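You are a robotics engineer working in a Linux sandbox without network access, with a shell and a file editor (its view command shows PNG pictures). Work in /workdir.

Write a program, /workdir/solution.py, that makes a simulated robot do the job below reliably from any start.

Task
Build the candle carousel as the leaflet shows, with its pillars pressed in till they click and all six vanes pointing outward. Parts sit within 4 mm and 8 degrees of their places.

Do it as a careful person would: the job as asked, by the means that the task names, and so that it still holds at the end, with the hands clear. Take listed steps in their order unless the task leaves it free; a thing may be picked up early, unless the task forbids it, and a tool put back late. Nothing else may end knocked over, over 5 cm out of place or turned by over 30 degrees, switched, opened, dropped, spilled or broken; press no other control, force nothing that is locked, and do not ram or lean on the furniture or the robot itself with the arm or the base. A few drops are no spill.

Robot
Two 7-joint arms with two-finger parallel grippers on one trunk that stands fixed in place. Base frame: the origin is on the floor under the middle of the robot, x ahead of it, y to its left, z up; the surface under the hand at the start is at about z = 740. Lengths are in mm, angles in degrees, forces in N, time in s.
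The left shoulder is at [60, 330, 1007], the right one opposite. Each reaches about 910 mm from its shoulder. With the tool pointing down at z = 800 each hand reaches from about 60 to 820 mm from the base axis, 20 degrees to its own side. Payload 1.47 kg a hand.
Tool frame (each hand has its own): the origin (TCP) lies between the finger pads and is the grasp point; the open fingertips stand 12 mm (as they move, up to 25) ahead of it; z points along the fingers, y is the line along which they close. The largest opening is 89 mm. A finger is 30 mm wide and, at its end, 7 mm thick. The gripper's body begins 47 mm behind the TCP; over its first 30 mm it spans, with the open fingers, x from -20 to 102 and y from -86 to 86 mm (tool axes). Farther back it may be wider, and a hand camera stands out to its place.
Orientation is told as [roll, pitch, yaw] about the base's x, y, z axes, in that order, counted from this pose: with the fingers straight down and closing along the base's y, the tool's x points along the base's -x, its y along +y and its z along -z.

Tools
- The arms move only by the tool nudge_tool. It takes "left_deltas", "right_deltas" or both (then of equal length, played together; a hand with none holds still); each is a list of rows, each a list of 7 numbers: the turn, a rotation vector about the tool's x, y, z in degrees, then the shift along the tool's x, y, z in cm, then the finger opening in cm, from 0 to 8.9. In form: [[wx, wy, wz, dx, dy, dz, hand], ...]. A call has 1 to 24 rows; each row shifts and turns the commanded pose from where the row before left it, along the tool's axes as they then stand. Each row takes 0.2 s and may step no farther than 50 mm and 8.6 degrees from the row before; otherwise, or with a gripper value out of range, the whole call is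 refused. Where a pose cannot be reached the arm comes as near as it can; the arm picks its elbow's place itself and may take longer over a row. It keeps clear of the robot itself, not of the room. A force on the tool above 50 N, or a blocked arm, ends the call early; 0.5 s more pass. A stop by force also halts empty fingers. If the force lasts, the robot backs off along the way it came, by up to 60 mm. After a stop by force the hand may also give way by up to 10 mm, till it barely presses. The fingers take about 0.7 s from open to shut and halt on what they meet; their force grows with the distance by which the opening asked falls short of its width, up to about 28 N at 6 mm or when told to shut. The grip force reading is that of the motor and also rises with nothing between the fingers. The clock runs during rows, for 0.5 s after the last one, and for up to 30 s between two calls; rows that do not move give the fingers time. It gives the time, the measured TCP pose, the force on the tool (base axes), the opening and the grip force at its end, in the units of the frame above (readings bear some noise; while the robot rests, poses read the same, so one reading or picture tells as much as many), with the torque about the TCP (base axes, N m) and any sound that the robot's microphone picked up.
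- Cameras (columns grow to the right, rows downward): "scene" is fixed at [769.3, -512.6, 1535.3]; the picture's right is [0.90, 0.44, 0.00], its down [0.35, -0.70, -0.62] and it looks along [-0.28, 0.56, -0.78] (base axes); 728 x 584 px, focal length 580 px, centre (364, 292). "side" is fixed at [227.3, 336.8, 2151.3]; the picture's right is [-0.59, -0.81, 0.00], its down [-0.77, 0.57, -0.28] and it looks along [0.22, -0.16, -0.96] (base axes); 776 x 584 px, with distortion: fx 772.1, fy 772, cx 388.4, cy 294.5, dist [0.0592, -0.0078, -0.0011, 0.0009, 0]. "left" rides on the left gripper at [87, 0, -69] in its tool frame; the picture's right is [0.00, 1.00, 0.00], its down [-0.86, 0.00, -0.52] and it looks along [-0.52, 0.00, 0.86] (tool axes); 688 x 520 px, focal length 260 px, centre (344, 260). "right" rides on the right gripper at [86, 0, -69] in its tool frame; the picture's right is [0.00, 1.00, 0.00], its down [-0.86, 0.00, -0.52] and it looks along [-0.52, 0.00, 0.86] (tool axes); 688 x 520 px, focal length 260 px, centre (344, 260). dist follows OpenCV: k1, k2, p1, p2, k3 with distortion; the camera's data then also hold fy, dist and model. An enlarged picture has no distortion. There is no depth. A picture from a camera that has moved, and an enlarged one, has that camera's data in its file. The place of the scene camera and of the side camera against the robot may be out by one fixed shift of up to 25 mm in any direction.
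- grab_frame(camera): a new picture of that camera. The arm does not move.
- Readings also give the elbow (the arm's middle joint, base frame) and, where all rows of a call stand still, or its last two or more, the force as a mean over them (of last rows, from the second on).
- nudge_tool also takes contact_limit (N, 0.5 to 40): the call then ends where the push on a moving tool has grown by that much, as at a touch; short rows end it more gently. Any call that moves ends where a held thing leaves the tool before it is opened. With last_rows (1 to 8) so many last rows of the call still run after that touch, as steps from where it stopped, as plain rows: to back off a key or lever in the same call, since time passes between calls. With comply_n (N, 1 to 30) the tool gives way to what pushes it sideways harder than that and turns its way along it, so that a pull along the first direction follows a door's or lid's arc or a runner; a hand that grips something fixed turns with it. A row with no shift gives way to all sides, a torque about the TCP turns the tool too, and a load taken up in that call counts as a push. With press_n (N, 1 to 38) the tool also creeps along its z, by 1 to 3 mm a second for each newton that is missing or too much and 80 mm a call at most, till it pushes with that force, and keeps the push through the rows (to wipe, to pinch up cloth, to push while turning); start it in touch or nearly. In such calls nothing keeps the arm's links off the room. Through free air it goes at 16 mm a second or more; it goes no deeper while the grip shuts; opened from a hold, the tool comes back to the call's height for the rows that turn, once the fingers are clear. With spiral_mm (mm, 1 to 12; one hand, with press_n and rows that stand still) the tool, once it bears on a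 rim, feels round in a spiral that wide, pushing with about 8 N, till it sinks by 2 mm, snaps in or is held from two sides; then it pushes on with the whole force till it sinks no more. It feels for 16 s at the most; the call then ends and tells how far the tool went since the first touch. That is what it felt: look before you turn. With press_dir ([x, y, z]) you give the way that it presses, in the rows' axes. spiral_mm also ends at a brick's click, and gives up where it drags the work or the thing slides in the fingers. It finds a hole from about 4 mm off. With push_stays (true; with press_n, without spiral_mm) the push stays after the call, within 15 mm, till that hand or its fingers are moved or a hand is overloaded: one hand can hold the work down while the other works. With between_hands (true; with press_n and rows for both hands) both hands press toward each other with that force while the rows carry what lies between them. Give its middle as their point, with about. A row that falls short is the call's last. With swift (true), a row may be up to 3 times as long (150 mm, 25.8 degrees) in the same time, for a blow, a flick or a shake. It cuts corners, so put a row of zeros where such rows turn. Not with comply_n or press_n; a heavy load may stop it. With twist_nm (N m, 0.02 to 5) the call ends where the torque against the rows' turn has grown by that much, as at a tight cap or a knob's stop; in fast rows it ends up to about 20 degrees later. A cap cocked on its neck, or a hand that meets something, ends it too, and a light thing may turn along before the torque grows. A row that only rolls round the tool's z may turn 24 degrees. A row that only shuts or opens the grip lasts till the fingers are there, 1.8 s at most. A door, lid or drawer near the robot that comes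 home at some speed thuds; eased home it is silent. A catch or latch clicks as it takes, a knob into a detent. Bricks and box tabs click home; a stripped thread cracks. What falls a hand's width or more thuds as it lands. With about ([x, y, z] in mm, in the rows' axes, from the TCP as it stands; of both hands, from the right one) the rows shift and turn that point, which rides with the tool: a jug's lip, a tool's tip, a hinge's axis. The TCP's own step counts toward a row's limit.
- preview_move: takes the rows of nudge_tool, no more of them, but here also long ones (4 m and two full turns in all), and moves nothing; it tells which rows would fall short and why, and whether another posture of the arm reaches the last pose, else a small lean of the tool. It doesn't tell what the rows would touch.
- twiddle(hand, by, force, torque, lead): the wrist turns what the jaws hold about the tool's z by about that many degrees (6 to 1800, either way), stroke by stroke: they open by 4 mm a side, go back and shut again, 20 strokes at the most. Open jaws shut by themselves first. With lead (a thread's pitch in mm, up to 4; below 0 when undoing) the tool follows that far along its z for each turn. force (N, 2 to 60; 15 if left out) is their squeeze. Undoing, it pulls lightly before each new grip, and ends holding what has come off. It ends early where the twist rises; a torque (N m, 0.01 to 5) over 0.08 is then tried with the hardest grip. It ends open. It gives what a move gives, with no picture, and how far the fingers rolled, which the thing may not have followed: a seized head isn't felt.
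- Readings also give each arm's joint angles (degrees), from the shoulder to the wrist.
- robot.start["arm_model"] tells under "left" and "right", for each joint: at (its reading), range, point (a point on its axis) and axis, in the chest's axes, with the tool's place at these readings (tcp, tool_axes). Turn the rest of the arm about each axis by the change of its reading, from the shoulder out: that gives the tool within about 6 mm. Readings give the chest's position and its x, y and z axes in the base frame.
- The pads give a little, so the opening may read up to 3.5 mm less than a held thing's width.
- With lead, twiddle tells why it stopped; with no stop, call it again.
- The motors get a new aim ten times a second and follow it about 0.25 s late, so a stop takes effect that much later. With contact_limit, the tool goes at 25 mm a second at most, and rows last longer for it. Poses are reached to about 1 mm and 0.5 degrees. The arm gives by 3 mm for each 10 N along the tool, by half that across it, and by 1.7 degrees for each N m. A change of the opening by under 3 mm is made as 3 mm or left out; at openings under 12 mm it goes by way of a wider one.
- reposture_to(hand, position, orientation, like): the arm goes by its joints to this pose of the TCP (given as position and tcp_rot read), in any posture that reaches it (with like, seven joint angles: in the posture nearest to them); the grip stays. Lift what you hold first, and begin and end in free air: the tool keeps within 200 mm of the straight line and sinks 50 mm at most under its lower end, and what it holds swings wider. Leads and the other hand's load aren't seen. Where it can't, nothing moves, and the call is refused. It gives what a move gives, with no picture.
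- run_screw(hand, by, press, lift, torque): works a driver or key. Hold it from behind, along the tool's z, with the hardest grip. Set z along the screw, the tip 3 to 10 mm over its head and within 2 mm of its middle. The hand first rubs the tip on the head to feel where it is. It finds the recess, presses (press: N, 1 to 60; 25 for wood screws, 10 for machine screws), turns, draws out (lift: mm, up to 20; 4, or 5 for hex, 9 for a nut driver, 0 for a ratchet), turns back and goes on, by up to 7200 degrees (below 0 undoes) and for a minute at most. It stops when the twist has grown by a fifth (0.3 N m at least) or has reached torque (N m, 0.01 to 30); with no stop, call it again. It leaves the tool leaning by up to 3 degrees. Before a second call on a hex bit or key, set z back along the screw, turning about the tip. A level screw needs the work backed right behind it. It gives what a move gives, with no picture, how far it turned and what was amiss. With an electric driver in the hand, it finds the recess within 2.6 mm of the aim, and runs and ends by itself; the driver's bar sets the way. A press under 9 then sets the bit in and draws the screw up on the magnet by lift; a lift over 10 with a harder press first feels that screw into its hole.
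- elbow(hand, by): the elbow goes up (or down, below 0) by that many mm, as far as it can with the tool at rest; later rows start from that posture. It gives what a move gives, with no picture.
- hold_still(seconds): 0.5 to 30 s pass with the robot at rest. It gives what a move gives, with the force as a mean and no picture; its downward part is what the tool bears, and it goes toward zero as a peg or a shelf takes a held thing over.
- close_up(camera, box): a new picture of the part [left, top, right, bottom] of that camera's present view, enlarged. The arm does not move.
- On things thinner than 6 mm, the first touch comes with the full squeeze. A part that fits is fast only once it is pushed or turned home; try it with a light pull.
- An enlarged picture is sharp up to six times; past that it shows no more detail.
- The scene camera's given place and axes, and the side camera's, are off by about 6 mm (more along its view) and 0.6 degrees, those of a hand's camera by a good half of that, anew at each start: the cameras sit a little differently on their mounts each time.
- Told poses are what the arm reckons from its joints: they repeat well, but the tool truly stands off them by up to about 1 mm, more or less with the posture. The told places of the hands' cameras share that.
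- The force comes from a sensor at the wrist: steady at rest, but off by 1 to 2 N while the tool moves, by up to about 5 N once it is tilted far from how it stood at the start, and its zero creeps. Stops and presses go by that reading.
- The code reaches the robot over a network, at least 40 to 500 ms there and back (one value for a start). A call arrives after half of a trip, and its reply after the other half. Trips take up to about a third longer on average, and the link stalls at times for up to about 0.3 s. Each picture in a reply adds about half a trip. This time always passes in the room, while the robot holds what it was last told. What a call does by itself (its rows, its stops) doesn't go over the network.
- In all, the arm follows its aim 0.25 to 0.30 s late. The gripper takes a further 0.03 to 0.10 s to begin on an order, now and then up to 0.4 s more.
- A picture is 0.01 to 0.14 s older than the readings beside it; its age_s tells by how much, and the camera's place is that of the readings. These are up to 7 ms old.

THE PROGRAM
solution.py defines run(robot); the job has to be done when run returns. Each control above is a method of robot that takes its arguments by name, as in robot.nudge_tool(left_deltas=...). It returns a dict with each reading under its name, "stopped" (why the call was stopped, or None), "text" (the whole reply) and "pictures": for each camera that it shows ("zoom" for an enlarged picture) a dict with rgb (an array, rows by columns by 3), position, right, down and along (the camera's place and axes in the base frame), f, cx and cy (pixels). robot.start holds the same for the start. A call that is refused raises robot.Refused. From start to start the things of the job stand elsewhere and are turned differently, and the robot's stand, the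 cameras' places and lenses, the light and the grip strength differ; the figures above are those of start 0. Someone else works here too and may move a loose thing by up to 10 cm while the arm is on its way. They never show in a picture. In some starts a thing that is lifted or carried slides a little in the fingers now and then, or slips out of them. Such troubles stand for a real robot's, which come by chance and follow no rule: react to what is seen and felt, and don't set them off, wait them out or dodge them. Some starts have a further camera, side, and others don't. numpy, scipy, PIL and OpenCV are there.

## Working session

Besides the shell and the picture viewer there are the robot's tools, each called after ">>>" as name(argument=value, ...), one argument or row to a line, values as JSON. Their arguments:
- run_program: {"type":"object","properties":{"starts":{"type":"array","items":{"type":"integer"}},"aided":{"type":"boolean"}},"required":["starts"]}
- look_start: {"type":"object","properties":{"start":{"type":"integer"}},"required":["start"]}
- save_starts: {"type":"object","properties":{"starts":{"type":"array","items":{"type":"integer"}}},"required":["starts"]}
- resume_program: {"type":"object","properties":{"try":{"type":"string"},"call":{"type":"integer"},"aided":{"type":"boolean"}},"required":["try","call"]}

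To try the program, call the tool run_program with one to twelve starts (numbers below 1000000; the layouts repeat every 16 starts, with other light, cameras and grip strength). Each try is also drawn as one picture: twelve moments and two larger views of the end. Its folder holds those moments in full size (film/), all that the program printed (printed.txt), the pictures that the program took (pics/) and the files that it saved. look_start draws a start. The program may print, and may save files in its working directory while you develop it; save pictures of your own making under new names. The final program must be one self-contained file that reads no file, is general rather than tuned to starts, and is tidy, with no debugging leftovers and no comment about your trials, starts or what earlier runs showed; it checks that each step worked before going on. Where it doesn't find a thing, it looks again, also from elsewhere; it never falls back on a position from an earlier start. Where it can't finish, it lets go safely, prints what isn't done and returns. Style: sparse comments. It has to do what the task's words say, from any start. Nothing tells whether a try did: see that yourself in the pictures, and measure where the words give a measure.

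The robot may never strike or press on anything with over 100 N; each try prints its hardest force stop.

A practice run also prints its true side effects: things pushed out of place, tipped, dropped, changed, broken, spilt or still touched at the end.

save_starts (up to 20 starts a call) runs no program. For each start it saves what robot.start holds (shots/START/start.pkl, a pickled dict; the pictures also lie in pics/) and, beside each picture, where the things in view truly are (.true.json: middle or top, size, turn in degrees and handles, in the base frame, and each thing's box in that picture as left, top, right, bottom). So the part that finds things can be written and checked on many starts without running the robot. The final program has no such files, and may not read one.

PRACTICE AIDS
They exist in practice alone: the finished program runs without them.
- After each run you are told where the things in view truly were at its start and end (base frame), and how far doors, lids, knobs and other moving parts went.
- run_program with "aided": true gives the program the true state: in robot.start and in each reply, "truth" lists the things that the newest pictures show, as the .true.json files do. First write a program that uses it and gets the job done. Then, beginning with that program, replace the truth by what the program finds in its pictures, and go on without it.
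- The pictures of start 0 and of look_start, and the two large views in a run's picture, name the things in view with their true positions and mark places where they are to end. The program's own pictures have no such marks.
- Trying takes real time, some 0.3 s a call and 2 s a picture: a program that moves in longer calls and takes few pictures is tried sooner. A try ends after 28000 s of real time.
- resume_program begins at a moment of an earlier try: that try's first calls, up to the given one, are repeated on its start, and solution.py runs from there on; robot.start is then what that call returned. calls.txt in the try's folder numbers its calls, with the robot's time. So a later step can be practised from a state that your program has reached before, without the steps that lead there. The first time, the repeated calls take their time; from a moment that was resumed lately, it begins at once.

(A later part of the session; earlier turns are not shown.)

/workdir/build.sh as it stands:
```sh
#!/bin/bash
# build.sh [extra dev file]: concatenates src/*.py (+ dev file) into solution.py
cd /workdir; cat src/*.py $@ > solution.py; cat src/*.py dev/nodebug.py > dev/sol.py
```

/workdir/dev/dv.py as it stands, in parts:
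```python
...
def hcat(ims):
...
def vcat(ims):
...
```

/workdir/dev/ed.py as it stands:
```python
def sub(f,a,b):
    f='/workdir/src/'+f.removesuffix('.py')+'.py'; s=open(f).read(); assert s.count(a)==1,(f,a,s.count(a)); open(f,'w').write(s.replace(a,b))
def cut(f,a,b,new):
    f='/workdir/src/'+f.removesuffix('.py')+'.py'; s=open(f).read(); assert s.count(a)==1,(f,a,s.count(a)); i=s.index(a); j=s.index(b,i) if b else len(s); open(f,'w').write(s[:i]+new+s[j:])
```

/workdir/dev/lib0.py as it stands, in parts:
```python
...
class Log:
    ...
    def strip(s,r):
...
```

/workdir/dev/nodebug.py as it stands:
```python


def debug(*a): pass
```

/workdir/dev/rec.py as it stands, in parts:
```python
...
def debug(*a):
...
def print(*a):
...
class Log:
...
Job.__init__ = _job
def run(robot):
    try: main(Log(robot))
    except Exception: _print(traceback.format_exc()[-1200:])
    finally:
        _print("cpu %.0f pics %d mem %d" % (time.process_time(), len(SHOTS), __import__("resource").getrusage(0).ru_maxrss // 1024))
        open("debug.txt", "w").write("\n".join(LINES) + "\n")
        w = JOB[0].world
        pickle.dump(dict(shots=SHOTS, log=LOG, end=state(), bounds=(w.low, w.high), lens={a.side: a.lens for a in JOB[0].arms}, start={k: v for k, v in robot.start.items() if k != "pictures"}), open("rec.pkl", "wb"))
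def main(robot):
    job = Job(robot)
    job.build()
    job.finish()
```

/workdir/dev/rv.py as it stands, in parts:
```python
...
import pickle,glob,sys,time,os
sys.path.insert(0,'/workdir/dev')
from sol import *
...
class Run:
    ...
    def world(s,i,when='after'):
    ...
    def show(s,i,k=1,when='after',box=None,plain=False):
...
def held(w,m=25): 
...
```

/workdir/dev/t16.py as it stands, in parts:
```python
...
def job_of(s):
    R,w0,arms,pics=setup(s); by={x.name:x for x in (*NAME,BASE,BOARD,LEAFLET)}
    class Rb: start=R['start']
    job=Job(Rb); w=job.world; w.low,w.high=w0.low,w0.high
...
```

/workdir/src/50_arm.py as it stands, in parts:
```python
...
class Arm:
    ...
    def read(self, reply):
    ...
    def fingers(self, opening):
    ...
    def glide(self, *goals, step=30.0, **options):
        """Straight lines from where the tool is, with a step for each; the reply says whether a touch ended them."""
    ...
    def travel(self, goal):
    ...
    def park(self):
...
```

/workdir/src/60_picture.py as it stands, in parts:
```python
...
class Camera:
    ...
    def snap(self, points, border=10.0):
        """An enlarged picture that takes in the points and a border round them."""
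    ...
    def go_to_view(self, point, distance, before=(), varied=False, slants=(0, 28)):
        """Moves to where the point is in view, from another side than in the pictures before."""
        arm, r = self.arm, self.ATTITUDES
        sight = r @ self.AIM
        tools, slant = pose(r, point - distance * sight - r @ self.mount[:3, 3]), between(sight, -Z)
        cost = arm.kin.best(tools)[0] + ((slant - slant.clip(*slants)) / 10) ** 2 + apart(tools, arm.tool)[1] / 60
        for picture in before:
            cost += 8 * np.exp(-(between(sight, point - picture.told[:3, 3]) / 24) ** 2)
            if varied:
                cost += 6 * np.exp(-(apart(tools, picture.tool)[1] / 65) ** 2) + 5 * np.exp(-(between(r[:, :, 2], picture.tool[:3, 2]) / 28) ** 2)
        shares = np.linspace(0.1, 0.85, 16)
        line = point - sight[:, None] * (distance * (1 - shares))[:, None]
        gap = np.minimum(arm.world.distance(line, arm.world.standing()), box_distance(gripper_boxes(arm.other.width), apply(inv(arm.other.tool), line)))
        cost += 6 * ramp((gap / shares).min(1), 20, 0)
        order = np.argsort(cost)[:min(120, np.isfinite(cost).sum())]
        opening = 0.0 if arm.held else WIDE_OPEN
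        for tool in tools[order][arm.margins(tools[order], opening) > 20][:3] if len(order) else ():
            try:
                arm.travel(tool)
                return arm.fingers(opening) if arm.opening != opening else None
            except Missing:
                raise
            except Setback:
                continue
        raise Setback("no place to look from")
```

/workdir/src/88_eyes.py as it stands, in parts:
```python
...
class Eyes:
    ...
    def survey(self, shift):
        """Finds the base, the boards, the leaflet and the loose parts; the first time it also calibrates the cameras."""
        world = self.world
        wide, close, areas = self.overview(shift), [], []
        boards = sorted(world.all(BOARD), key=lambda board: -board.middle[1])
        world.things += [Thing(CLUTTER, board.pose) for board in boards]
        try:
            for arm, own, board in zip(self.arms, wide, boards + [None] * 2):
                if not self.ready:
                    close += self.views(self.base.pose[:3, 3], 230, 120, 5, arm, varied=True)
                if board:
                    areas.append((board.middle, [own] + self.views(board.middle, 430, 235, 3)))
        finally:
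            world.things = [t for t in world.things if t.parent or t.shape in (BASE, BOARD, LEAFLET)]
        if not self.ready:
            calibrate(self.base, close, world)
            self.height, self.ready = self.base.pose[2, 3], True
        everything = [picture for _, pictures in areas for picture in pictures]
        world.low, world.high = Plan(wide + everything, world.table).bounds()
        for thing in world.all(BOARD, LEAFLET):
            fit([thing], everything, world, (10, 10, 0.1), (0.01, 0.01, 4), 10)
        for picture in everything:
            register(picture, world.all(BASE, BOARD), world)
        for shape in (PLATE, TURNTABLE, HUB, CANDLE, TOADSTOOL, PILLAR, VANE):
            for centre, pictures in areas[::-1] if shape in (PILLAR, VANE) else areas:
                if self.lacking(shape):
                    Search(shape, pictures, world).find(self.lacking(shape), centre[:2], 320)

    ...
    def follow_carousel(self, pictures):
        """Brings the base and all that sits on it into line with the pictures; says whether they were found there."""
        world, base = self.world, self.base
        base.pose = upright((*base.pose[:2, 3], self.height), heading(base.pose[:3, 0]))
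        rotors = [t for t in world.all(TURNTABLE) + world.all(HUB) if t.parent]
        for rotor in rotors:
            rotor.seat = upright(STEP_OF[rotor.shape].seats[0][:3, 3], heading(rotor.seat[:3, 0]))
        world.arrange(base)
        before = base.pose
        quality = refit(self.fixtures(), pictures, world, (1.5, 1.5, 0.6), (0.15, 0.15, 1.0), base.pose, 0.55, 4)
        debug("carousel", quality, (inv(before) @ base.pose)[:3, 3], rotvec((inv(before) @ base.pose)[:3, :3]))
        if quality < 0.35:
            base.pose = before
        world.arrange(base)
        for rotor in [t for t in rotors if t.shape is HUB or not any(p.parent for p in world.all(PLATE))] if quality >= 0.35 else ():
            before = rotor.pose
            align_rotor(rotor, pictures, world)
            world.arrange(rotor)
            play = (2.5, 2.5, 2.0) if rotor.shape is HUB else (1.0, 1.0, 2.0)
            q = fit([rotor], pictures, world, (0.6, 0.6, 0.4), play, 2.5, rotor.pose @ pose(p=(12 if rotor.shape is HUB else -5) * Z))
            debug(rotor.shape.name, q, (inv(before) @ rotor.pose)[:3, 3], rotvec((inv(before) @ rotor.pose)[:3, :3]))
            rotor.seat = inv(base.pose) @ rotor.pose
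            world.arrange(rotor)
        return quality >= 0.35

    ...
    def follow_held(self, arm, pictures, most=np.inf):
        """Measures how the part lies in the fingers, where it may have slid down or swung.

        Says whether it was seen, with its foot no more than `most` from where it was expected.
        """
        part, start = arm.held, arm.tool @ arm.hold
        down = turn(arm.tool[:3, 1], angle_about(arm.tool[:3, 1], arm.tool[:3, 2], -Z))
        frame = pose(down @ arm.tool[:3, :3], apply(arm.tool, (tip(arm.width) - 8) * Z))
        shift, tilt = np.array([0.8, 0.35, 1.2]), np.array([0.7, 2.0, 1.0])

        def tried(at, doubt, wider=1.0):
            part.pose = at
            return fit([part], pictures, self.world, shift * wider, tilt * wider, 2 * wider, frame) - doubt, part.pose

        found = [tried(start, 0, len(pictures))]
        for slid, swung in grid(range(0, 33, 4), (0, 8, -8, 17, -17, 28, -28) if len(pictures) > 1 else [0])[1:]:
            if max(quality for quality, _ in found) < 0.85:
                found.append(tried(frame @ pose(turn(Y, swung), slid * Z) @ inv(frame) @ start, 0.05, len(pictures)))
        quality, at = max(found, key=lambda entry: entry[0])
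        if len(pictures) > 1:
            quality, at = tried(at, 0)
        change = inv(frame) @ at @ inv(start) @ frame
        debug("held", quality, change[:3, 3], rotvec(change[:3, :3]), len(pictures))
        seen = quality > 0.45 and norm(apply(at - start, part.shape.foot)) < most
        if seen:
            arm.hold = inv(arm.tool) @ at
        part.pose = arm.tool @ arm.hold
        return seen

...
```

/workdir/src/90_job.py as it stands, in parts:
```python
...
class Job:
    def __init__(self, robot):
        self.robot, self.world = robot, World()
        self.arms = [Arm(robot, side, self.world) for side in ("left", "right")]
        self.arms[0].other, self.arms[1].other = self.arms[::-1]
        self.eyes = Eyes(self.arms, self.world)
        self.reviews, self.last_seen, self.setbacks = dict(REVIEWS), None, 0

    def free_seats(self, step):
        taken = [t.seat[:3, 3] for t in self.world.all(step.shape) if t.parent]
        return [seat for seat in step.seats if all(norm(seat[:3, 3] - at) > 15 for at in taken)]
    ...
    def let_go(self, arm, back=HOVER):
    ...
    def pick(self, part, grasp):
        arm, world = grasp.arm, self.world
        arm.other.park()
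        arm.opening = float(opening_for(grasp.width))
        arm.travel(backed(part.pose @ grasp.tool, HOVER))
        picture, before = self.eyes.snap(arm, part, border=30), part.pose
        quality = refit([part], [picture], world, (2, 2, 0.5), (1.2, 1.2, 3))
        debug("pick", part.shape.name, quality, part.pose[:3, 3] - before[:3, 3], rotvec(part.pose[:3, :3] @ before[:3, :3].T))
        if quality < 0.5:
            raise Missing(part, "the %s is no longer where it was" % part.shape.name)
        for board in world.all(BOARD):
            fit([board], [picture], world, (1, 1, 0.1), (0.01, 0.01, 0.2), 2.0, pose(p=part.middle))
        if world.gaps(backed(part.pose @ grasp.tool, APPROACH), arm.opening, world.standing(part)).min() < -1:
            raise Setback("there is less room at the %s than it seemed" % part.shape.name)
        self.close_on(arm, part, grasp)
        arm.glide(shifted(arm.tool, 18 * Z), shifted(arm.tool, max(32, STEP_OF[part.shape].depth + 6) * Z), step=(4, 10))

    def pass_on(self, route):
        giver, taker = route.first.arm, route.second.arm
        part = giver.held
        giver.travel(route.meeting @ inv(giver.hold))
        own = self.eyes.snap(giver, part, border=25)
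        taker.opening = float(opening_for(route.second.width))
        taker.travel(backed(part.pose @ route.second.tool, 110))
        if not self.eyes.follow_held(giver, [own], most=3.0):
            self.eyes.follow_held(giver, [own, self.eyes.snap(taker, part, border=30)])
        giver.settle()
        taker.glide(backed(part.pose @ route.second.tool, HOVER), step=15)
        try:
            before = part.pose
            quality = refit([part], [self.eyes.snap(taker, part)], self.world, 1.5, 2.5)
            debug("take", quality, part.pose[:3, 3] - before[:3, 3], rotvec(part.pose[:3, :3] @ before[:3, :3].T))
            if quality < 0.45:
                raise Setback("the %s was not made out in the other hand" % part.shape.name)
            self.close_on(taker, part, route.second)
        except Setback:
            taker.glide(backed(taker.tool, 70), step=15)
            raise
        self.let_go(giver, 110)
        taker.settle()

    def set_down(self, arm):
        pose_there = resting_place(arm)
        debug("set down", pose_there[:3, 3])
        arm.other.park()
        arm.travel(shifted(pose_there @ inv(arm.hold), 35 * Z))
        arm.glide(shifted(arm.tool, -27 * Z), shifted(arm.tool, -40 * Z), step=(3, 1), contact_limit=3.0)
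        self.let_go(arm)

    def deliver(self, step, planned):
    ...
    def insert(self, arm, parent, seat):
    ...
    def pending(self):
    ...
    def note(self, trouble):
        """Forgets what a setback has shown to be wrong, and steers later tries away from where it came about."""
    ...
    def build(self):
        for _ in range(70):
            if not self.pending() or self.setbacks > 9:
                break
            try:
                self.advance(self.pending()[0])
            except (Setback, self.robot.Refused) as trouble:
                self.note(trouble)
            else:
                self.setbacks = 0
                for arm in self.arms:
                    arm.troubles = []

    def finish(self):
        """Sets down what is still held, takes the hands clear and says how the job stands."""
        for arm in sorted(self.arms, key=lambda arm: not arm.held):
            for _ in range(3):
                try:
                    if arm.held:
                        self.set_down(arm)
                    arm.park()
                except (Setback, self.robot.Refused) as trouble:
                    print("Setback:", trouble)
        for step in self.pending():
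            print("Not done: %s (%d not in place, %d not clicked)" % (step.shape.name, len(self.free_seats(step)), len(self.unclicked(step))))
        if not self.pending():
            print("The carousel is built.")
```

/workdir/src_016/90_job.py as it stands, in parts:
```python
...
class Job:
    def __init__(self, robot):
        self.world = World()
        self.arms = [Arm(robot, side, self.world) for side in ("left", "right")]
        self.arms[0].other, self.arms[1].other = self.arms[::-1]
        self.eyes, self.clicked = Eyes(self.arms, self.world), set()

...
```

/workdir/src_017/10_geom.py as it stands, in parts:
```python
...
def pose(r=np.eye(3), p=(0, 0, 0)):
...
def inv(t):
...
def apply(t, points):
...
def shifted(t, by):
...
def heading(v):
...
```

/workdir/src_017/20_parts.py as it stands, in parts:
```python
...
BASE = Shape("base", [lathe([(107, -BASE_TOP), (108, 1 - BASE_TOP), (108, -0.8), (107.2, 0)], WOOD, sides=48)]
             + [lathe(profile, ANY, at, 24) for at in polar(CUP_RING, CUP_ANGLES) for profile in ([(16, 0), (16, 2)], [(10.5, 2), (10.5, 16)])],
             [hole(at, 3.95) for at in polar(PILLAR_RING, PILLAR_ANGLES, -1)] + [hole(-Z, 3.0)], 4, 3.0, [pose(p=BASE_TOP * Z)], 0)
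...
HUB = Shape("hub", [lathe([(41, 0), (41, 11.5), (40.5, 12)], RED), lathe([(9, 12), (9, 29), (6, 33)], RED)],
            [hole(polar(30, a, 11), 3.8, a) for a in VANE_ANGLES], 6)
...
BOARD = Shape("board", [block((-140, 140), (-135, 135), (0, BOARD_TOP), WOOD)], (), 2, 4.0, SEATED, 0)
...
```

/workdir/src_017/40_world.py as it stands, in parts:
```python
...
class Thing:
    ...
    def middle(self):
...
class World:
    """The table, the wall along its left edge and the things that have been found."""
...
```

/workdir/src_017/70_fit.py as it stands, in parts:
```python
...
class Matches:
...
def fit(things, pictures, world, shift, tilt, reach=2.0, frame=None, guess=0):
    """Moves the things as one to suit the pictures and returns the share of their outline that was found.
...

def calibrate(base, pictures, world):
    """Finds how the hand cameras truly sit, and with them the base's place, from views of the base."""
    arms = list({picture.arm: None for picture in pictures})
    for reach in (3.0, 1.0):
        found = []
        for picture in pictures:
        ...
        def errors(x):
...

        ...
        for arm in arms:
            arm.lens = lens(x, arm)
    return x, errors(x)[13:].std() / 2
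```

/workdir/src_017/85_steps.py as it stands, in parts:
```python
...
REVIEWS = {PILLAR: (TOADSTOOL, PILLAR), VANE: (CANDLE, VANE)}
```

```bash
cd /workdir && cat > /tmp/e.py <<'E'
import sys; sys.path.insert(0,'/workdir/dev')
from ed import *
sub('60_picture','''                arm.travel(tool)
                return arm.fingers(opening) if arm.opening != opening else None
            except Missing:
                raise
            except Setback:
                continue
''','''                arm.travel(tool)
            except Missing:
                raise
            except Setback:
                continue
            if arm.opening != opening:
                arm.fingers(opening)
            return
''')
sub('70_fit','''    return x, errors(x)[13:].std() / 2
''','')
sub('88_eyes','''            before = rotor.pose
''','''            before = rotor.pose #D
''')
sub('88_eyes','''        change = inv(frame) @ at @ inv(start) @ frame
''','''        change = inv(frame) @ at @ inv(start) @ frame #D
''')
sub('90_job','''        picture, before = self.eyes.snap(arm, part, border=30), part.pose
''','''        picture = self.eyes.snap(arm, part, border=30)
        before = part.pose #D
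''')
sub('90_job','''            before = part.pose
''','''            before = part.pose #D
''')
sub('90_job','''            except (Setback, self.robot.Refused) as trouble:
                self.note(trouble)
''','''            except self.mishaps as trouble:
                self.note(trouble)
''')
sub('90_job','''        self.reviews, self.last_seen, self.setbacks = dict(REVIEWS), None, 0
''','''        self.reviews, self.last_seen, self.setbacks = dict(REVIEWS), None, 0
        # The last two come of reckoning with pictures or choices that turn out to be empty.
        self.mishaps = Setback, robot.Refused, ValueError, IndexError
''')
sub('90_job','''        self.robot, self.world = robot, World()
''','''        self.world = World()
''')
sub('90_job','''        arm.glide(shifted(arm.tool, -27 * Z), shifted(arm.tool, -40 * Z), step=(3, 1), contact_limit=3.0)
        self.let_go(arm)
''','''        self.lower(arm, 35.0)

    def lower(self, arm, height):
        """Lets the held part down till it touches, and lets go."""
        arm.glide(shifted(arm.tool, (8 - height) * Z), shifted(arm.tool, (-5 - height) * Z), step=(3, 1), contact_limit=3.0)
        self.let_go(arm)
''')
cut('90_job','''            for _ in range(3):
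                try:
                    if arm.held:
                        self.set_down(arm)''','''        for step in self.pending():
            print("Not done''','''            for attempt in range(4):
                try:
                    if arm.held and attempt < 2:
                        self.set_down(arm)
                    elif arm.held:
                        self.lower(arm, apply(arm.held.pose, arm.held.shape.corners)[:, 2].min() - self.world.table)
                    arm.park()
                except self.mishaps as trouble:
                    print("Setback:", trouble)
''')
open('/workdir/src/90_job.py','a').write('''

def run(robot):
    job = Job(robot)
    try:
        job.build()
    finally:
        job.finish()
''')
s=open('/workdir/dev/rec.py').read()
s=s.replace('def run(robot):\n    try: main(Log(robot))','''_note = Job.note
def _n(self, trouble):
    if not isinstance(trouble, Setback): print("EXC", traceback.format_exc()[-900:])
    _note(self, trouble)
Job.note = _n
main = run
def run(robot):
    try: main(Log(robot))''')
s=s[:s.index('def main(robot):')]
open('/workdir/dev/rec.py','w').write(s)
E
python3 /tmp/e.py
cat > dev/final.py <<'E'
"""Writes the tidy file (argument) from src and lists names that are never used."""
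import glob,re,sys,ast,collections
text=''.join(open(f).read() for f in sorted(glob.glob('/workdir/src/*.py')))
lines=[l for l in text.split('\n') if not l.strip().startswith('debug(') and not l.endswith('#D')]
text='\n'.join(lines).replace(' q = fit(',' fit(')
text=re.sub(r'\n+(# -{20})',r'\n\n\n\1',text)
assert 'debug' not in text
open(sys.argv[1],'w').write(text)
tree=ast.parse(text)
loads=collections.Counter(n.id for n in ast.walk(tree) if isinstance(n,ast.Name) and isinstance(n.ctx,ast.Load))
attrs=collections.Counter(n.attr for n in ast.walk(tree) if isinstance(n,ast.Attribute) and isinstance(n.ctx,ast.Load))
for n in ast.walk(tree):
    if isinstance(n,(ast.FunctionDef,ast.ClassDef)) and not loads[n.name] and not attrs[n.name] and not n.name.startswith('__'): print('unused def',n.name)
    if isinstance(n,ast.Attribute) and isinstance(n.ctx,ast.Store) and not attrs[n.attr]: print('unused attr',n.attr,n.lineno)
    if isinstance(n,ast.FunctionDef):
        own={m.id for m in ast.walk(n) if isinstance(m,ast.Name) and isinstance(m.ctx,ast.Load)}
        for m in ast.walk(n):
            if isinstance(m,ast.Name) and isinstance(m.ctx,ast.Store) and m.id not in own and m.id!='_': print('unused local',n.name,m.id)
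            if isinstance(m,ast.arg) and m.arg not in own and m.arg!='self': print('unused arg',n.name,m.arg)
for n in tree.body:
    if isinstance(n,ast.Assign):
        for m in ast.walk(n):
            if isinstance(m,ast.Name) and isinstance(m.ctx,ast.Store) and not loads[m.id]: print('unused global',m.id)
print(len(text.split('\n')),'lines, longest',max(map(len,text.split('\n'))),'over 140:',sum(len(l)>140 for l in text.split('\n')))
E
python3 dev/final.py /tmp/final.py; ./build.sh dev/rec.py; python3 -c "import solution"; cat dev/t18.py
```

```text
unused arg calibrate world
2100 lines, longest 180 over 140: 30
"""planner incl. set-down, over layouts"""
from t16 import *
from multiprocessing import Pool
def one(s):
    job,w,pics=job_of(s); line='%d'%s
    for st in STEPS:
        t0=time.time(); line+='\n   %s'%st.shape.name[:5]
        for k in range(12):
            if not job.free_seats(st): break
            try: p,r=job.plan(st)
            except Setback as e: line+=' | NONE '+str([round(between(t.pose[:3,2],Z)) for t in w.all(st.shape) if not t.parent]); break
            g=r.first; line+=' | t%d %s%.1f w%d l%d'%(between(p.pose[:3,2],Z),g.arm.side[0],r.cost,g.width,between((p.pose@g.tool)[:3,2],-Z))+('>%d'%r.second.width if r.second else '')
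            if r.seat is None:
                a=g.arm; a.held,a.grasp,a.hold,p.hand=p,g,inv(g.tool),a
                try: p.pose=resting_place(a); line+=' DOWN %s %s'%(p.middle.round(),p.pose[:3,2].round(1))
                except Setback as e: line+=' NOPLACE'; break
                finally: a.held=p.hand=None
                continue
            p.parent,p.seat=w.all(st.parent)[0],r.seat; w.arrange(p.parent)
        line+=' %.0fs'%(time.time()-t0)
    return line
if __name__=='__main__':
    with Pool(2) as P:
        for l in P.imap(one,[int(a) for a in sys.argv[1:]] or range(16)): print(l,flush=True)
```

```bash
cd /workdir && python3 - <<'E'
import sys; sys.path.insert(0,'/workdir/dev')
from ed import *
sub('70_fit','def calibrate(base, pictures, world):','def calibrate(base, pictures):')
sub('88_eyes','calibrate(self.base, close, world)','calibrate(self.base, close)')
E
python3 dev/final.py /tmp/final.py; ./build.sh dev/rec.py; python3 -c "import solution"; rm -rf src_018; cp -r src src_018
```

```text
2100 lines, longest 180 over 140: 30
```

>>> run_program(
  starts=[17,18,19,22,24,26],
)

```text
start 17: the program ran to its end; ended at 1241 s after 645 calls; force stops 0; side effects: none; picture: runs/018_start17/film.png
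truly, at the start (base frame, mm): carousel base middle [512.0, 113.0, 758.0], turned -90.0 degrees; green turntable middle [561.0, 307.0, 823.0], turned -100.0 degrees; red toadstool middle [352.0, 555.0, 750.0], turned 78.0 degrees; red toadstool middle [307.0, 487.0, 763.0], turned -14.0 degrees; red toadstool middle [316.0, 420.0, 763.0], turned 135.0 degrees; carousel top plate middle [566.0, 452.0, 777.0], turned -100.0 degrees; red fan hub middle [447.0, 337.0, 774.0], turned -100.0 degrees; fan vane middle [330.0, -90.0, 755.0], turned -68.0 degrees; fan vane middle [366.0, -257.0, 755.0], turned -45.0 degrees; fan vane middle [443.0, -116.0, 763.0], turned -81.0 degrees; fan vane middle [461.0, -229.0, 763.0], turned -81.0 degrees; fan vane middle [540.0, -326.0, 751.0], turned 12.0 degrees; fan vane middle [531.0, -218.0, 763.0], turned -81.0 degrees; thin red candle middle [460.0, 510.0, 779.0], turned -100.0 degrees; thin red candle middle [449.0, 452.0, 779.0], turned -100.0 degrees; thin red candle middle [367.0, 355.0, 779.0], turned -100.0 degrees
truly, at the end (base frame, mm): carousel base middle [512.0, 113.0, 758.0], turned -90.0 degrees; green turntable middle [512.0, 113.0, 827.0], turned 63.0 degrees; red toadstool middle [514.0, 85.0, 787.0], turned -47.0 degrees; red toadstool middle [487.0, 126.0, 787.0], turned -127.0 degrees; red toadstool middle [535.0, 128.0, 787.0], turned -140.0 degrees; carousel top plate middle [513.0, 113.0, 876.0], turned -180.0 degrees; red fan hub middle [512.0, 113.0, 913.0], turned -132.0 degrees; fan vane middle [492.0, 174.0, 912.0], turned 108.0 degrees; fan vane middle [532.0, 52.0, 912.0], turned -72.0 degrees; fan vane middle [575.0, 100.0, 912.0], turned -12.0 degrees; fan vane middle [449.0, 127.0,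 912.0], turned 168.0 degrees; fan vane middle [469.0, 65.0, 912.0], turned -132.0 degrees; fan vane middle [555.0, 161.0, 912.0], turned 48.0 degrees; thin red candle middle [600.0, 113.0, 797.0], turned -59.0 degrees; thin red candle middle [512.0, 25.0, 797.0], turned -86.0 degrees; thin red candle middle [512.0, 201.0, 797.0], turned -5.0 degrees
1240.9 c645 p106 !! The carousel is built.
cpu 141 pics 107 mem 441

start 18: the program ran to its end; ended at 1516 s after 802 calls; force stops 0; side effects: none; picture: runs/018_start18/film.png
truly, at the start (base frame, mm): carousel base middle [465.0, 62.0, 758.0], turned -93.0 degrees; green turntable middle [512.0, 287.0, 823.0], turned -92.0 degrees; red toadstool middle [390.0, 520.0, 763.0], turned 79.0 degrees; red toadstool middle [322.0, 418.0, 772.0], turned -92.0 degrees; red toadstool middle [274.0, 272.0, 763.0], turned 6.0 degrees; carousel top plate middle [498.0, 431.0, 777.0], turned -92.0 degrees; red fan hub middle [404.0, 239.0, 774.0], turned 179.0 degrees; fan vane middle [314.0, -178.0, 755.0], turned -23.0 degrees; fan vane middle [328.0, -302.0, 755.0], turned -15.0 degrees; fan vane middle [398.0, -156.0, 763.0], turned -84.0 degrees; fan vane middle [409.0, -270.0, 763.0], turned -84.0 degrees; fan vane middle [468.0, -149.0, 763.0], turned -84.0 degrees; fan vane middle [436.0, -378.0, 752.0], turned 160.0 degrees; thin red candle middle [384.0, 474.0, 779.0], turned -92.0 degrees; thin red candle middle [382.0, 416.0, 779.0], turned -92.0 degrees; thin red candle middle [314.0, 309.0, 779.0], turned -92.0 degrees
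truly, at the end (base frame, mm): carousel base middle [465.0, 62.0, 758.0], turned -93.0 degrees; green turntable middle [466.0, 62.0, 827.0], turned -50.0 degrees; red toadstool middle [487.0, 79.0, 787.0], turned 22.0 degrees; red toadstool middle [470.0, 34.0, 787.0], turned 166.0 degrees; red toadstool middle [439.0, 71.0, 787.0], turned -87.0 degrees; carousel top plate middle [466.0, 62.0, 876.0], turned -3.0 degrees; red fan hub middle [466.0, 62.0, 913.0], turned 117.0 degrees; fan vane middle [402.0, 66.0, 912.0], turned 177.0 degrees; fan vane middle [495.0, 5.0, 912.0], turned -63.0 degrees; fan vane middle [530.0, 58.0, 912.0], turned -3.0 degrees; fan vane middle [437.0, 119.0, 912.0], turned 117.0 degrees; fan vane middle [501.0, 116.0, 912.0], turned 57.0 degrees; fan vane middle [431.0, 8.0, 912.0], turned -123.0 degrees; thin red candle middle [378.0, 66.0, 797.0], turned 80.0 degrees; thin red candle middle [553.0, 58.0, 797.0], turned -99.0 degrees; thin red candle middle [469.0, 150.0, 797.0], turned 67.0 degrees
 942.5 c500 p80 !! Setback: the vane is no longer where it was
1393.3 c739 p121 !! Setback: the vane has to be grasped in another way
1515.8 c802 p130 !! The carousel is built.
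cpu 203 pics 131 mem 449

start 19: the program ran to its end; ended at 1504 s after 692 calls; force stops 0; side effects: none; picture: runs/018_start19/film.png
truly, at the start (base frame, mm): carousel base middle [591.0, 58.0, 758.0], turned -132.0 degrees; green turntable middle [735.0, 295.0, 823.0], turned -93.0 degrees; red toadstool middle [551.0, 488.0, 772.0], turned -93.0 degrees; red toadstool middle [470.0, 483.0, 763.0], turned 14.0 degrees; red toadstool middle [492.0, 388.0, 750.0], turned 89.0 degrees; carousel top plate middle [723.0, 440.0, 777.0], turned -93.0 degrees; red fan hub middle [618.0, 312.0, 774.0], turned -93.0 degrees; fan vane middle [484.0, -186.0, 755.0], turned 22.0 degrees; fan vane middle [524.0, -302.0, 763.0], turned -87.0 degrees; fan vane middle [587.0, -183.0, 763.0], turned -87.0 degrees; fan vane middle [593.0, -298.0, 763.0], turned -87.0 degrees; fan vane middle [657.0, -179.0, 763.0], turned -87.0 degrees; fan vane middle [753.0, -379.0, 755.0], turned 24.0 degrees; thin red candle middle [611.0, 484.0, 779.0], turned -93.0 degrees; thin red candle middle [607.0, 426.0, 779.0], turned -93.0 degrees; thin red candle middle [537.0, 320.0, 779.0], turned -93.0 degrees
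truly, at the end (base frame, mm): carousel base middle [591.0, 58.0, 758.0], turned -132.0 degrees; green turntable middle [591.0, 58.0, 827.0], turned -135.0 degrees; red toadstool middle [564.0, 51.0, 787.0], turned 154.0 degrees; red toadstool middle [611.0, 39.0, 787.0], turned -170.0 degrees; red toadstool middle [598.0, 86.0, 787.0], turned 133.0 degrees; carousel top plate middle [590.0, 58.0, 876.0], turned -42.0 degrees; red fan hub middle [591.0, 58.0, 913.0], turned -87.0 degrees; fan vane middle [537.0, 23.0, 912.0], turned -147.0 degrees; fan vane middle [595.0, -6.0, 912.0], turned -87.0 degrees; fan vane middle [588.0, 123.0, 912.0], turned 93.0 degrees; fan vane middle [534.0, 87.0, 912.0], turned 153.0 degrees; fan vane middle [645.0, 94.0, 912.0], turned 33.0 degrees; fan vane middle [648.0, 29.0, 912.0], turned -27.0 degrees; thin red candle middle [650.0, 124.0, 797.0], turned -85.0 degrees; thin red candle middle [532.0, -7.0, 797.0], turned 52.0 degrees; thin red candle middle [656.0, 0.0, 797.0], turned -72.0 degrees
1504.1 c692 p105 !! The carousel is built.
cpu 185 pics 106 mem 436

start 22: the program ran to its end; ended at 1278 s after 710 calls; force stops 0; side effects: none; picture: runs/018_start22/film.png
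truly, at the start (base frame, mm): carousel base middle [495.0, -24.0, 758.0], turned -95.0 degrees; green turntable middle [575.0, 178.0, 823.0], turned -94.0 degrees; red toadstool middle [320.0, 388.0, 763.0], turned -48.0 degrees; red toadstool middle [318.0, 326.0, 763.0], turned 2.0 degrees; red toadstool middle [317.0, 137.0, 763.0], turned 85.0 degrees; carousel top plate middle [564.0, 323.0, 777.0], turned -94.0 degrees; red fan hub middle [459.0, 195.0, 774.0], turned -94.0 degrees; fan vane middle [331.0, -381.0, 752.0], turned 74.0 degrees; fan vane middle [380.0, -375.0, 763.0], turned -87.0 degrees; fan vane middle [443.0, -256.0, 763.0], turned -87.0 degrees; fan vane middle [450.0, -371.0, 763.0], turned -87.0 degrees; fan vane middle [513.0, -252.0, 763.0], turned -87.0 degrees; fan vane middle [478.0, -482.0, 752.0], turned -7.0 degrees; thin red candle middle [452.0, 368.0, 779.0], turned -94.0 degrees; thin red candle middle [448.0, 310.0, 779.0], turned -94.0 degrees; thin red candle middle [377.0, 204.0, 779.0], turned -94.0 degrees
truly, at the end (base frame, mm): carousel base middle [495.0, -24.0, 758.0], turned -95.0 degrees; green turntable middle [496.0, -25.0, 827.0], turned -132.0 degrees; red toadstool middle [516.0, -43.0, 787.0], turned -13.0 degrees; red toadstool middle [502.0, 3.0, 787.0], turned -124.0 degrees; red toadstool middle [469.0, -33.0, 787.0], turned -113.0 degrees; carousel top plate middle [496.0, -25.0, 876.0], turned -5.0 degrees; red fan hub middle [496.0, -25.0, 913.0], turned -125.0 degrees; fan vane middle [432.0, -20.0, 912.0], turned 175.0 degrees; fan vane middle [468.0, 33.0, 912.0], turned 115.0 degrees; fan vane middle [459.0, -78.0, 912.0], turned -125.0 degrees; fan vane middle [523.0, -83.0, 912.0],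 turned -65.0 degrees; fan vane middle [532.0, 28.0, 912.0], turned 55.0 degrees; fan vane middle [560.0, -30.0, 912.0], turned -5.0 degrees; thin red candle middle [408.0, -17.0, 797.0], turned 105.0 degrees; thin red candle middle [489.0, -112.0, 797.0], turned -174.0 degrees; thin red candle middle [503.0, 63.0, 797.0], turned 2.0 degrees
1277.9 c710 p111 !! The carousel is built.
cpu 175 pics 112 mem 434

start 24: the program ran to its end; ended at 1336 s after 746 calls; force stops 0; side effects: none; picture: runs/018_start24/film.png
truly, at the start (base frame, mm): carousel base middle [465.0, 51.0, 758.0], turned -82.0 degrees; green turntable middle [532.0, 284.0, 823.0], turned -90.0 degrees; red toadstool middle [338.0, 467.0, 772.0], turned -90.0 degrees; red toadstool middle [338.0, 409.0, 772.0], turned -90.0 degrees; red toadstool middle [298.0, 410.0, 763.0], turned 79.0 degrees; carousel top plate middle [513.0, 428.0, 777.0], turned -90.0 degrees; red fan hub middle [435.0, 306.0, 774.0], turned 89.0 degrees; fan vane middle [328.0, -208.0, 763.0], turned -98.0 degrees; fan vane middle [313.0, -322.0, 763.0], turned -98.0 degrees; fan vane middle [398.0, -217.0, 763.0], turned -98.0 degrees; fan vane middle [379.0, -410.0, 755.0], turned 39.0 degrees; fan vane middle [467.0, -227.0, 763.0], turned -98.0 degrees; fan vane middle [407.0, -138.0, 752.0], turned 168.0 degrees; thin red candle middle [398.0, 467.0, 779.0], turned -90.0 degrees; thin red candle middle [398.0, 409.0, 779.0], turned -90.0 degrees; thin red candle middle [333.0, 299.0, 779.0], turned -90.0 degrees
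truly, at the end (base frame, mm): carousel base middle [463.0, 50.0, 758.0], turned -82.0 degrees; green turntable middle [463.0, 50.0, 827.0], turned -110.0 degrees; red toadstool middle [458.0, 77.0, 787.0], turned 12.0 degrees; red toadstool middle [441.0, 32.0, 787.0], turned 174.0 degrees; red toadstool middle [489.0, 40.0, 787.0], turned 46.0 degrees; carousel top plate middle [463.0, 49.0, 876.0], turned 8.0 degrees; red fan hub middle [463.0, 50.0, 913.0], turned 75.0 degrees; fan vane middle [508.0, 4.0, 912.0], turned -45.0 degrees; fan vane middle [417.0, 95.0, 912.0], turned 135.0 degrees; fan vane middle [480.0, 112.0, 912.0], turned 75.0 degrees; fan vane middle [445.0, -12.0, 912.0], turned -105.0 degrees; fan vane middle [400.0, 34.0, 912.0], turned -165.0 degrees; fan vane middle [525.0, 66.0, 912.0], turned 15.0 degrees; thin red candle middle [450.0, 137.0, 797.0], turned 13.0 degrees; thin red candle middle [550.0, 62.0, 797.0], turned -88.0 degrees; thin red candle middle [475.0, -38.0, 797.0], turned -21.0 degrees
 348.8 c201 p30 !! Setback: the toadstool did not go in
1336.3 c746 p113 !! The carousel is built.
cpu 163 pics 114 mem 488

start 26: the program ran to its end; ended at 1030 s after 566 calls; force stops 0; side effects: none; picture: runs/018_start26/film.png
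truly, at the start (base frame, mm): carousel base middle [524.0, 11.0, 758.0], turned -99.0 degrees; green turntable middle [577.0, 236.0, 823.0], turned -97.0 degrees; red toadstool middle [405.0, 440.0, 772.0], turned -97.0 degrees; red toadstool middle [363.0, 424.0, 763.0], turned -106.0 degrees; red toadstool middle [317.0, 267.0, 763.0], turned -52.0 degrees; carousel top plate middle [574.0, 382.0, 777.0], turned -97.0 degrees; red fan hub middle [445.0, 219.0, 774.0], turned -94.0 degrees; fan vane middle [336.0, -151.0, 755.0], turned -53.0 degrees; fan vane middle [449.0, -415.0, 755.0], turned 110.0 degrees; fan vane middle [431.0, -204.0, 763.0], turned -92.0 degrees; fan vane middle [428.0, -319.0, 763.0], turned -92.0 degrees; fan vane middle [336.0, -290.0, 755.0], turned 13.0 degrees; fan vane middle [498.0, -321.0, 763.0], turned -92.0 degrees; thin red candle middle [465.0, 433.0, 779.0], turned -97.0 degrees; thin red candle middle [458.0, 376.0, 779.0], turned -97.0 degrees; thin red candle middle [381.0, 274.0, 779.0], turned -97.0 degrees
truly, at the end (base frame, mm): carousel base middle [524.0, 11.0, 758.0], turned -99.0 degrees; green turntable middle [524.0, 11.0, 827.0], turned 106.0 degrees; red toadstool middle [497.0, 3.0, 787.0], turned 88.0 degrees; red toadstool middle [530.0, 38.0, 787.0], turned -57.0 degrees; red toadstool middle [544.0, -8.0, 787.0], turned -83.0 degrees; carousel top plate middle [523.0, 11.0, 876.0], turned -9.0 degrees; red fan hub middle [467.0, 183.0, 771.0], turned -100.0 degrees; fan vane middle [336.0, -151.0, 755.0], turned -53.0 degrees; fan vane middle [449.0, -415.0, 755.0], turned 110.0 degrees; fan vane middle [431.0, -204.0, 763.0], turned -92.0 degrees; fan vane middle [428.0, -319.0, 763.0], turned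 -92.0 degrees; fan vane middle [336.0, -290.0, 755.0], turned 13.0 degrees; fan vane middle [498.0, -321.0, 763.0], turned -92.0 degrees; thin red candle middle [509.0, -76.0, 797.0], turned 71.0 degrees; thin red candle middle [437.0, 26.0, 797.0], turned 57.0 degrees; thin red candle middle [538.0, 98.0, 797.0], turned 2.0 degrees
 859.2 c445 p76 !! Setback: the hub slipped out of the fingers
 868.8 c454 p78 !! Setback: no way to grasp a hub as it seems to lie
 877.9 c462 p80 !! Setback: no way to grasp a hub as it seems to lie
 886.9 c470 p82 !! Setback: no way to grasp a hub as it seems to lie
 896.1 c478 p84 !! Setback: no way to grasp a hub as it seems to lie
 975.0 c528 p94 !! Setback: no way to grasp a hub as it seems to lie
 998.8 c540 p96 !! Setback: no way to grasp a hub as it seems to lie
1007.7 c548 p98 !! Setback: no way to grasp a hub as it seems to lie
1016.6 c556 p100 !! Setback: no way to grasp a hub as it seems to lie
1025.5 c564 p102 !! Setback: no way to grasp a hub as it seems to lie
1030.4 c566 p102 !! Not done: hub (1 not in place, 0 not clicked)
1030.4 c566 p102 !! Not done: vane (6 not in place, 0 not clicked)
cpu 136 pics 103 mem 477
```

```bash
cd /workdir; grep -n -A30 "PLAN hub" runs/018_start26/debug.txt | cut -c1-150 | head -30; cat > /tmp/a.py <<'E'
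import sys; sys.path.insert(0,'/workdir/dev')
from rv import *
r=Run(18,26)
for i in (75,76,79,81,None):
    w=r.world(i,'before')
    print(i,[(t.shape.name,t.middle.round(1),t.pose[:3,2].round(2), heading(t.pose[:3,0]).round()) for t in w.things if t.shape in (HUB,BOARD,BASE)])
for n,kw,rep,_ in r.log[438:447]: print(n,{k:(len(v) if isinstance(v,list) else v) for k,v in kw.items()},rep.get('left_position'),rep.get('left_grip_width'),rep.get('stopped'),rep.get('heard'))
ims=[r.show(76,1),r.show(77,1,plain=True),r.show(78,1,plain=True),r.show(80,1,'before')]
cv2.imwrite('/workdir/v/a.png',vcat([hcat(ims[i:i+2]) for i in range(0,len(ims),2)]))
E
python3 /tmp/a.py
```

```text
206: 842.4 c436 p75 PLAN hub left 0.85 18.00 [445. 219. 796.  -1.  -0.  85.] False
207- 849.2 c440 p76 pick hub 0.74 [-0.9 -0.2 -0. ] [ 0.3 -0.2  0.6]
208- 853.7 c441 p76 close False 0.24
209- 854.9 c442 p76 width 18.00 [ 0.1  0.6 -0.3]
210- 857.1 c443 p76 seating left 0.48
211- 859.2 c445 p76 heard thud
212- 859.2 c445 p76 STOP stopped in row 6 (left hand): the held thing left the tool; the commanded pose is now the 
213- 859.2 c445 p76 !! Setback: the hub slipped out of the fingers
214- 868.8 c454 p78 !! Setback: no way to grasp a hub as it seems to lie
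215- 877.9 c462 p80 !! Setback: no way to grasp a hub as it seems to lie
216- 886.9 c470 p82 !! Setback: no way to grasp a hub as it seems to lie
217- 896.1 c478 p84 !! Setback: no way to grasp a hub as it seems to lie
218- 975.0 c528 p94 !! Setback: no way to grasp a hub as it seems to lie
219- 998.8 c540 p96 !! Setback: no way to grasp a hub as it seems to lie
220-1007.7 c548 p98 !! Setback: no way to grasp a hub as it seems to lie
221-1016.6 c556 p100 !! Setback: no way to grasp a hub as it seems to lie
222-1025.5 c564 p102 !! Setback: no way to grasp a hub as it seems to lie
223-1030.4 c566 p102 !! Not done: hub (1 not in place, 0 not clicked)
224-1030.4 c566 p102 !! Not done: vane (6 not in place, 0 not clicked)Traceback (most recent call last):
  File "/tmp/a.py", line 3, in <module>
    r=Run(18,26)
  File "/workdir/dev/rv.py", line 14, in __init__
    s.job=Job(Rb); s.w=s.job.world; s.w.low,s.w.high=s.R['bounds']; s.arms={a.side:a for a in s.job.arms}
          ~~~^^^^
  File "/workdir/dev/sol.py", line 1859, in __init__
    self.mishaps = Setback, robot.Refused, ValueError, IndexError
                            ^^^^^^^^^^^^^
AttributeError: type object 'Rb' has no attribute 'Refused'
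```

View /workdir/v/a.png

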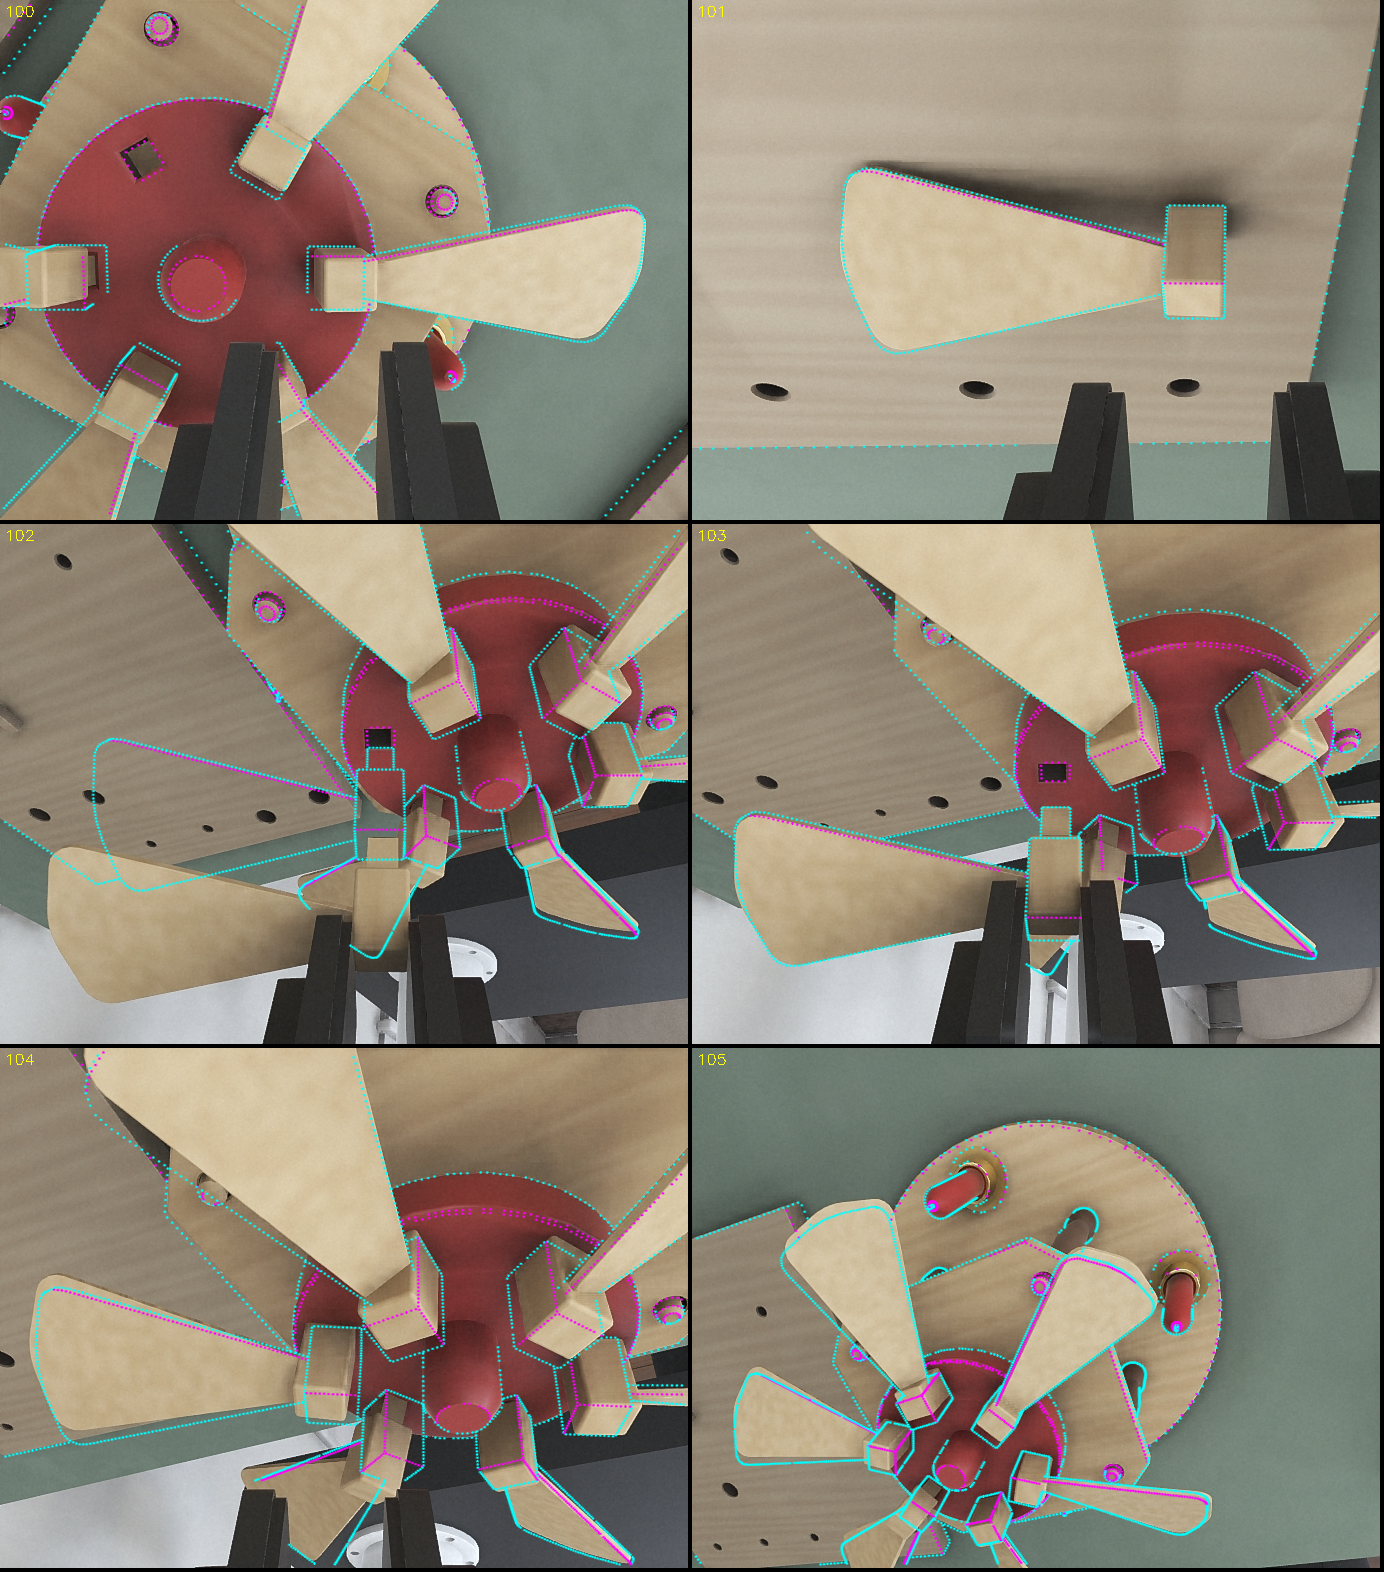

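```bash
cd /workdir && grep -n "class Rb" dev/*.py; sed -i 's/class Rb: start=/class Rb: Refused=KeyError; start=/' dev/*.py; python3 /tmp/a.py
```

```text
dev/data.py:11:    class Rb: start=R['start']
dev/dls.py:24:    class Rb: start=R['start']
dev/q.py:5:class Rb: start=R['start']
dev/rv.py:13:        class Rb: start=s.R['start']
dev/t10.py:5:    class Rb: start=R['start']
dev/t16.py:4:    class Rb: start=R['start']
75 [('base', array([523.1,  11.2, 758.5]), array([-0.,  0.,  1.]), np.float64(-9.0)), ('board', array([502.3, 327.8, 749. ]), array([0., 0., 1.]), np.float64(-7.0)), ('board', array([ 463.9, -277.3,  749. ]), array([-0., -0.,  1.]), np.float64(-2.0)), ('hub', array([445.2, 219. , 773.9]), array([-0.  ,  0.01,  1.  ]), np.float64(-35.0))]
76 [('base', array([523.2,  11.1, 758.5]), array([-0.,  0.,  1.]), np.float64(-9.0)), ('board', array([502.3, 327.8, 749. ]), array([0., 0., 1.]), np.float64(-7.0)), ('board', array([ 463.9, -277.3,  749. ]), array([-0., -0.,  1.]), np.float64(-2.0)), ('hub', array([445.2, 219. , 773.9]), array([-0.  ,  0.01,  1.  ]), np.float64(-35.0))]
79 [('base', array([523.2,  11.1, 758.5]), array([-0.,  0.,  1.]), np.float64(-9.0)), ('board', array([502.1, 327.5, 749. ]), array([ 0., -0.,  1.]), np.float64(-7.0)), ('board', array([ 463.9, -277.3,  749. ]), array([-0., -0.,  1.]), np.float64(-2.0))]
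81 [('base', array([523.2,  11.1, 758.5]), array([-0.,  0.,  1.]), np.float64(-9.0)), ('board', array([502.1, 327.5, 749. ]), array([ 0., -0.,  1.]), np.float64(-7.0)), ('board', array([ 463.9, -277.3,  749. ]), array([-0., -0.,  1.]), np.float64(-2.0))]
None [('base', array([523.2,  11.1, 758.5]), array([-0.,  0.,  1.]), np.float64(-9.0)), ('board', array([502.3, 327.7, 749.1]), array([0., 0., 1.]), np.float64(-7.0)), ('board', array([ 464.1, -277.1,  749. ]), array([-0., -0.,  1.]), np.float64(-2.0))]
hold_still {'seconds': 0.5} [446.3, 220.1, 842.1] 26.6 None None
close_up {'camera': 'left', 'box': 4} None None None None
nudge_tool {'left_deltas': 16, 'contact_limit': 4.0} [444.4, 218.9, 796.2] 26.6 None None
nudge_tool {'left_deltas': 1} [444.4, 218.9, 796.4] 18.0 None None
nudge_tool {'left_deltas': 7} [444.6, 218.5, 828.5] 18.0 None None
preview_move {'left_deltas': 10} None None None None
nudge_tool {'left_deltas': 10} [472.9, 165.9, 981.5] 0.0 stopped in row 6 (left hand): the held thing left the tool; the commanded pose is now the measured one thud
preview_move {'left_deltas': 3} None None None None
nudge_tool {'left_deltas': 3} [469.9, 140.4, 998.0] 0.0 None None
```

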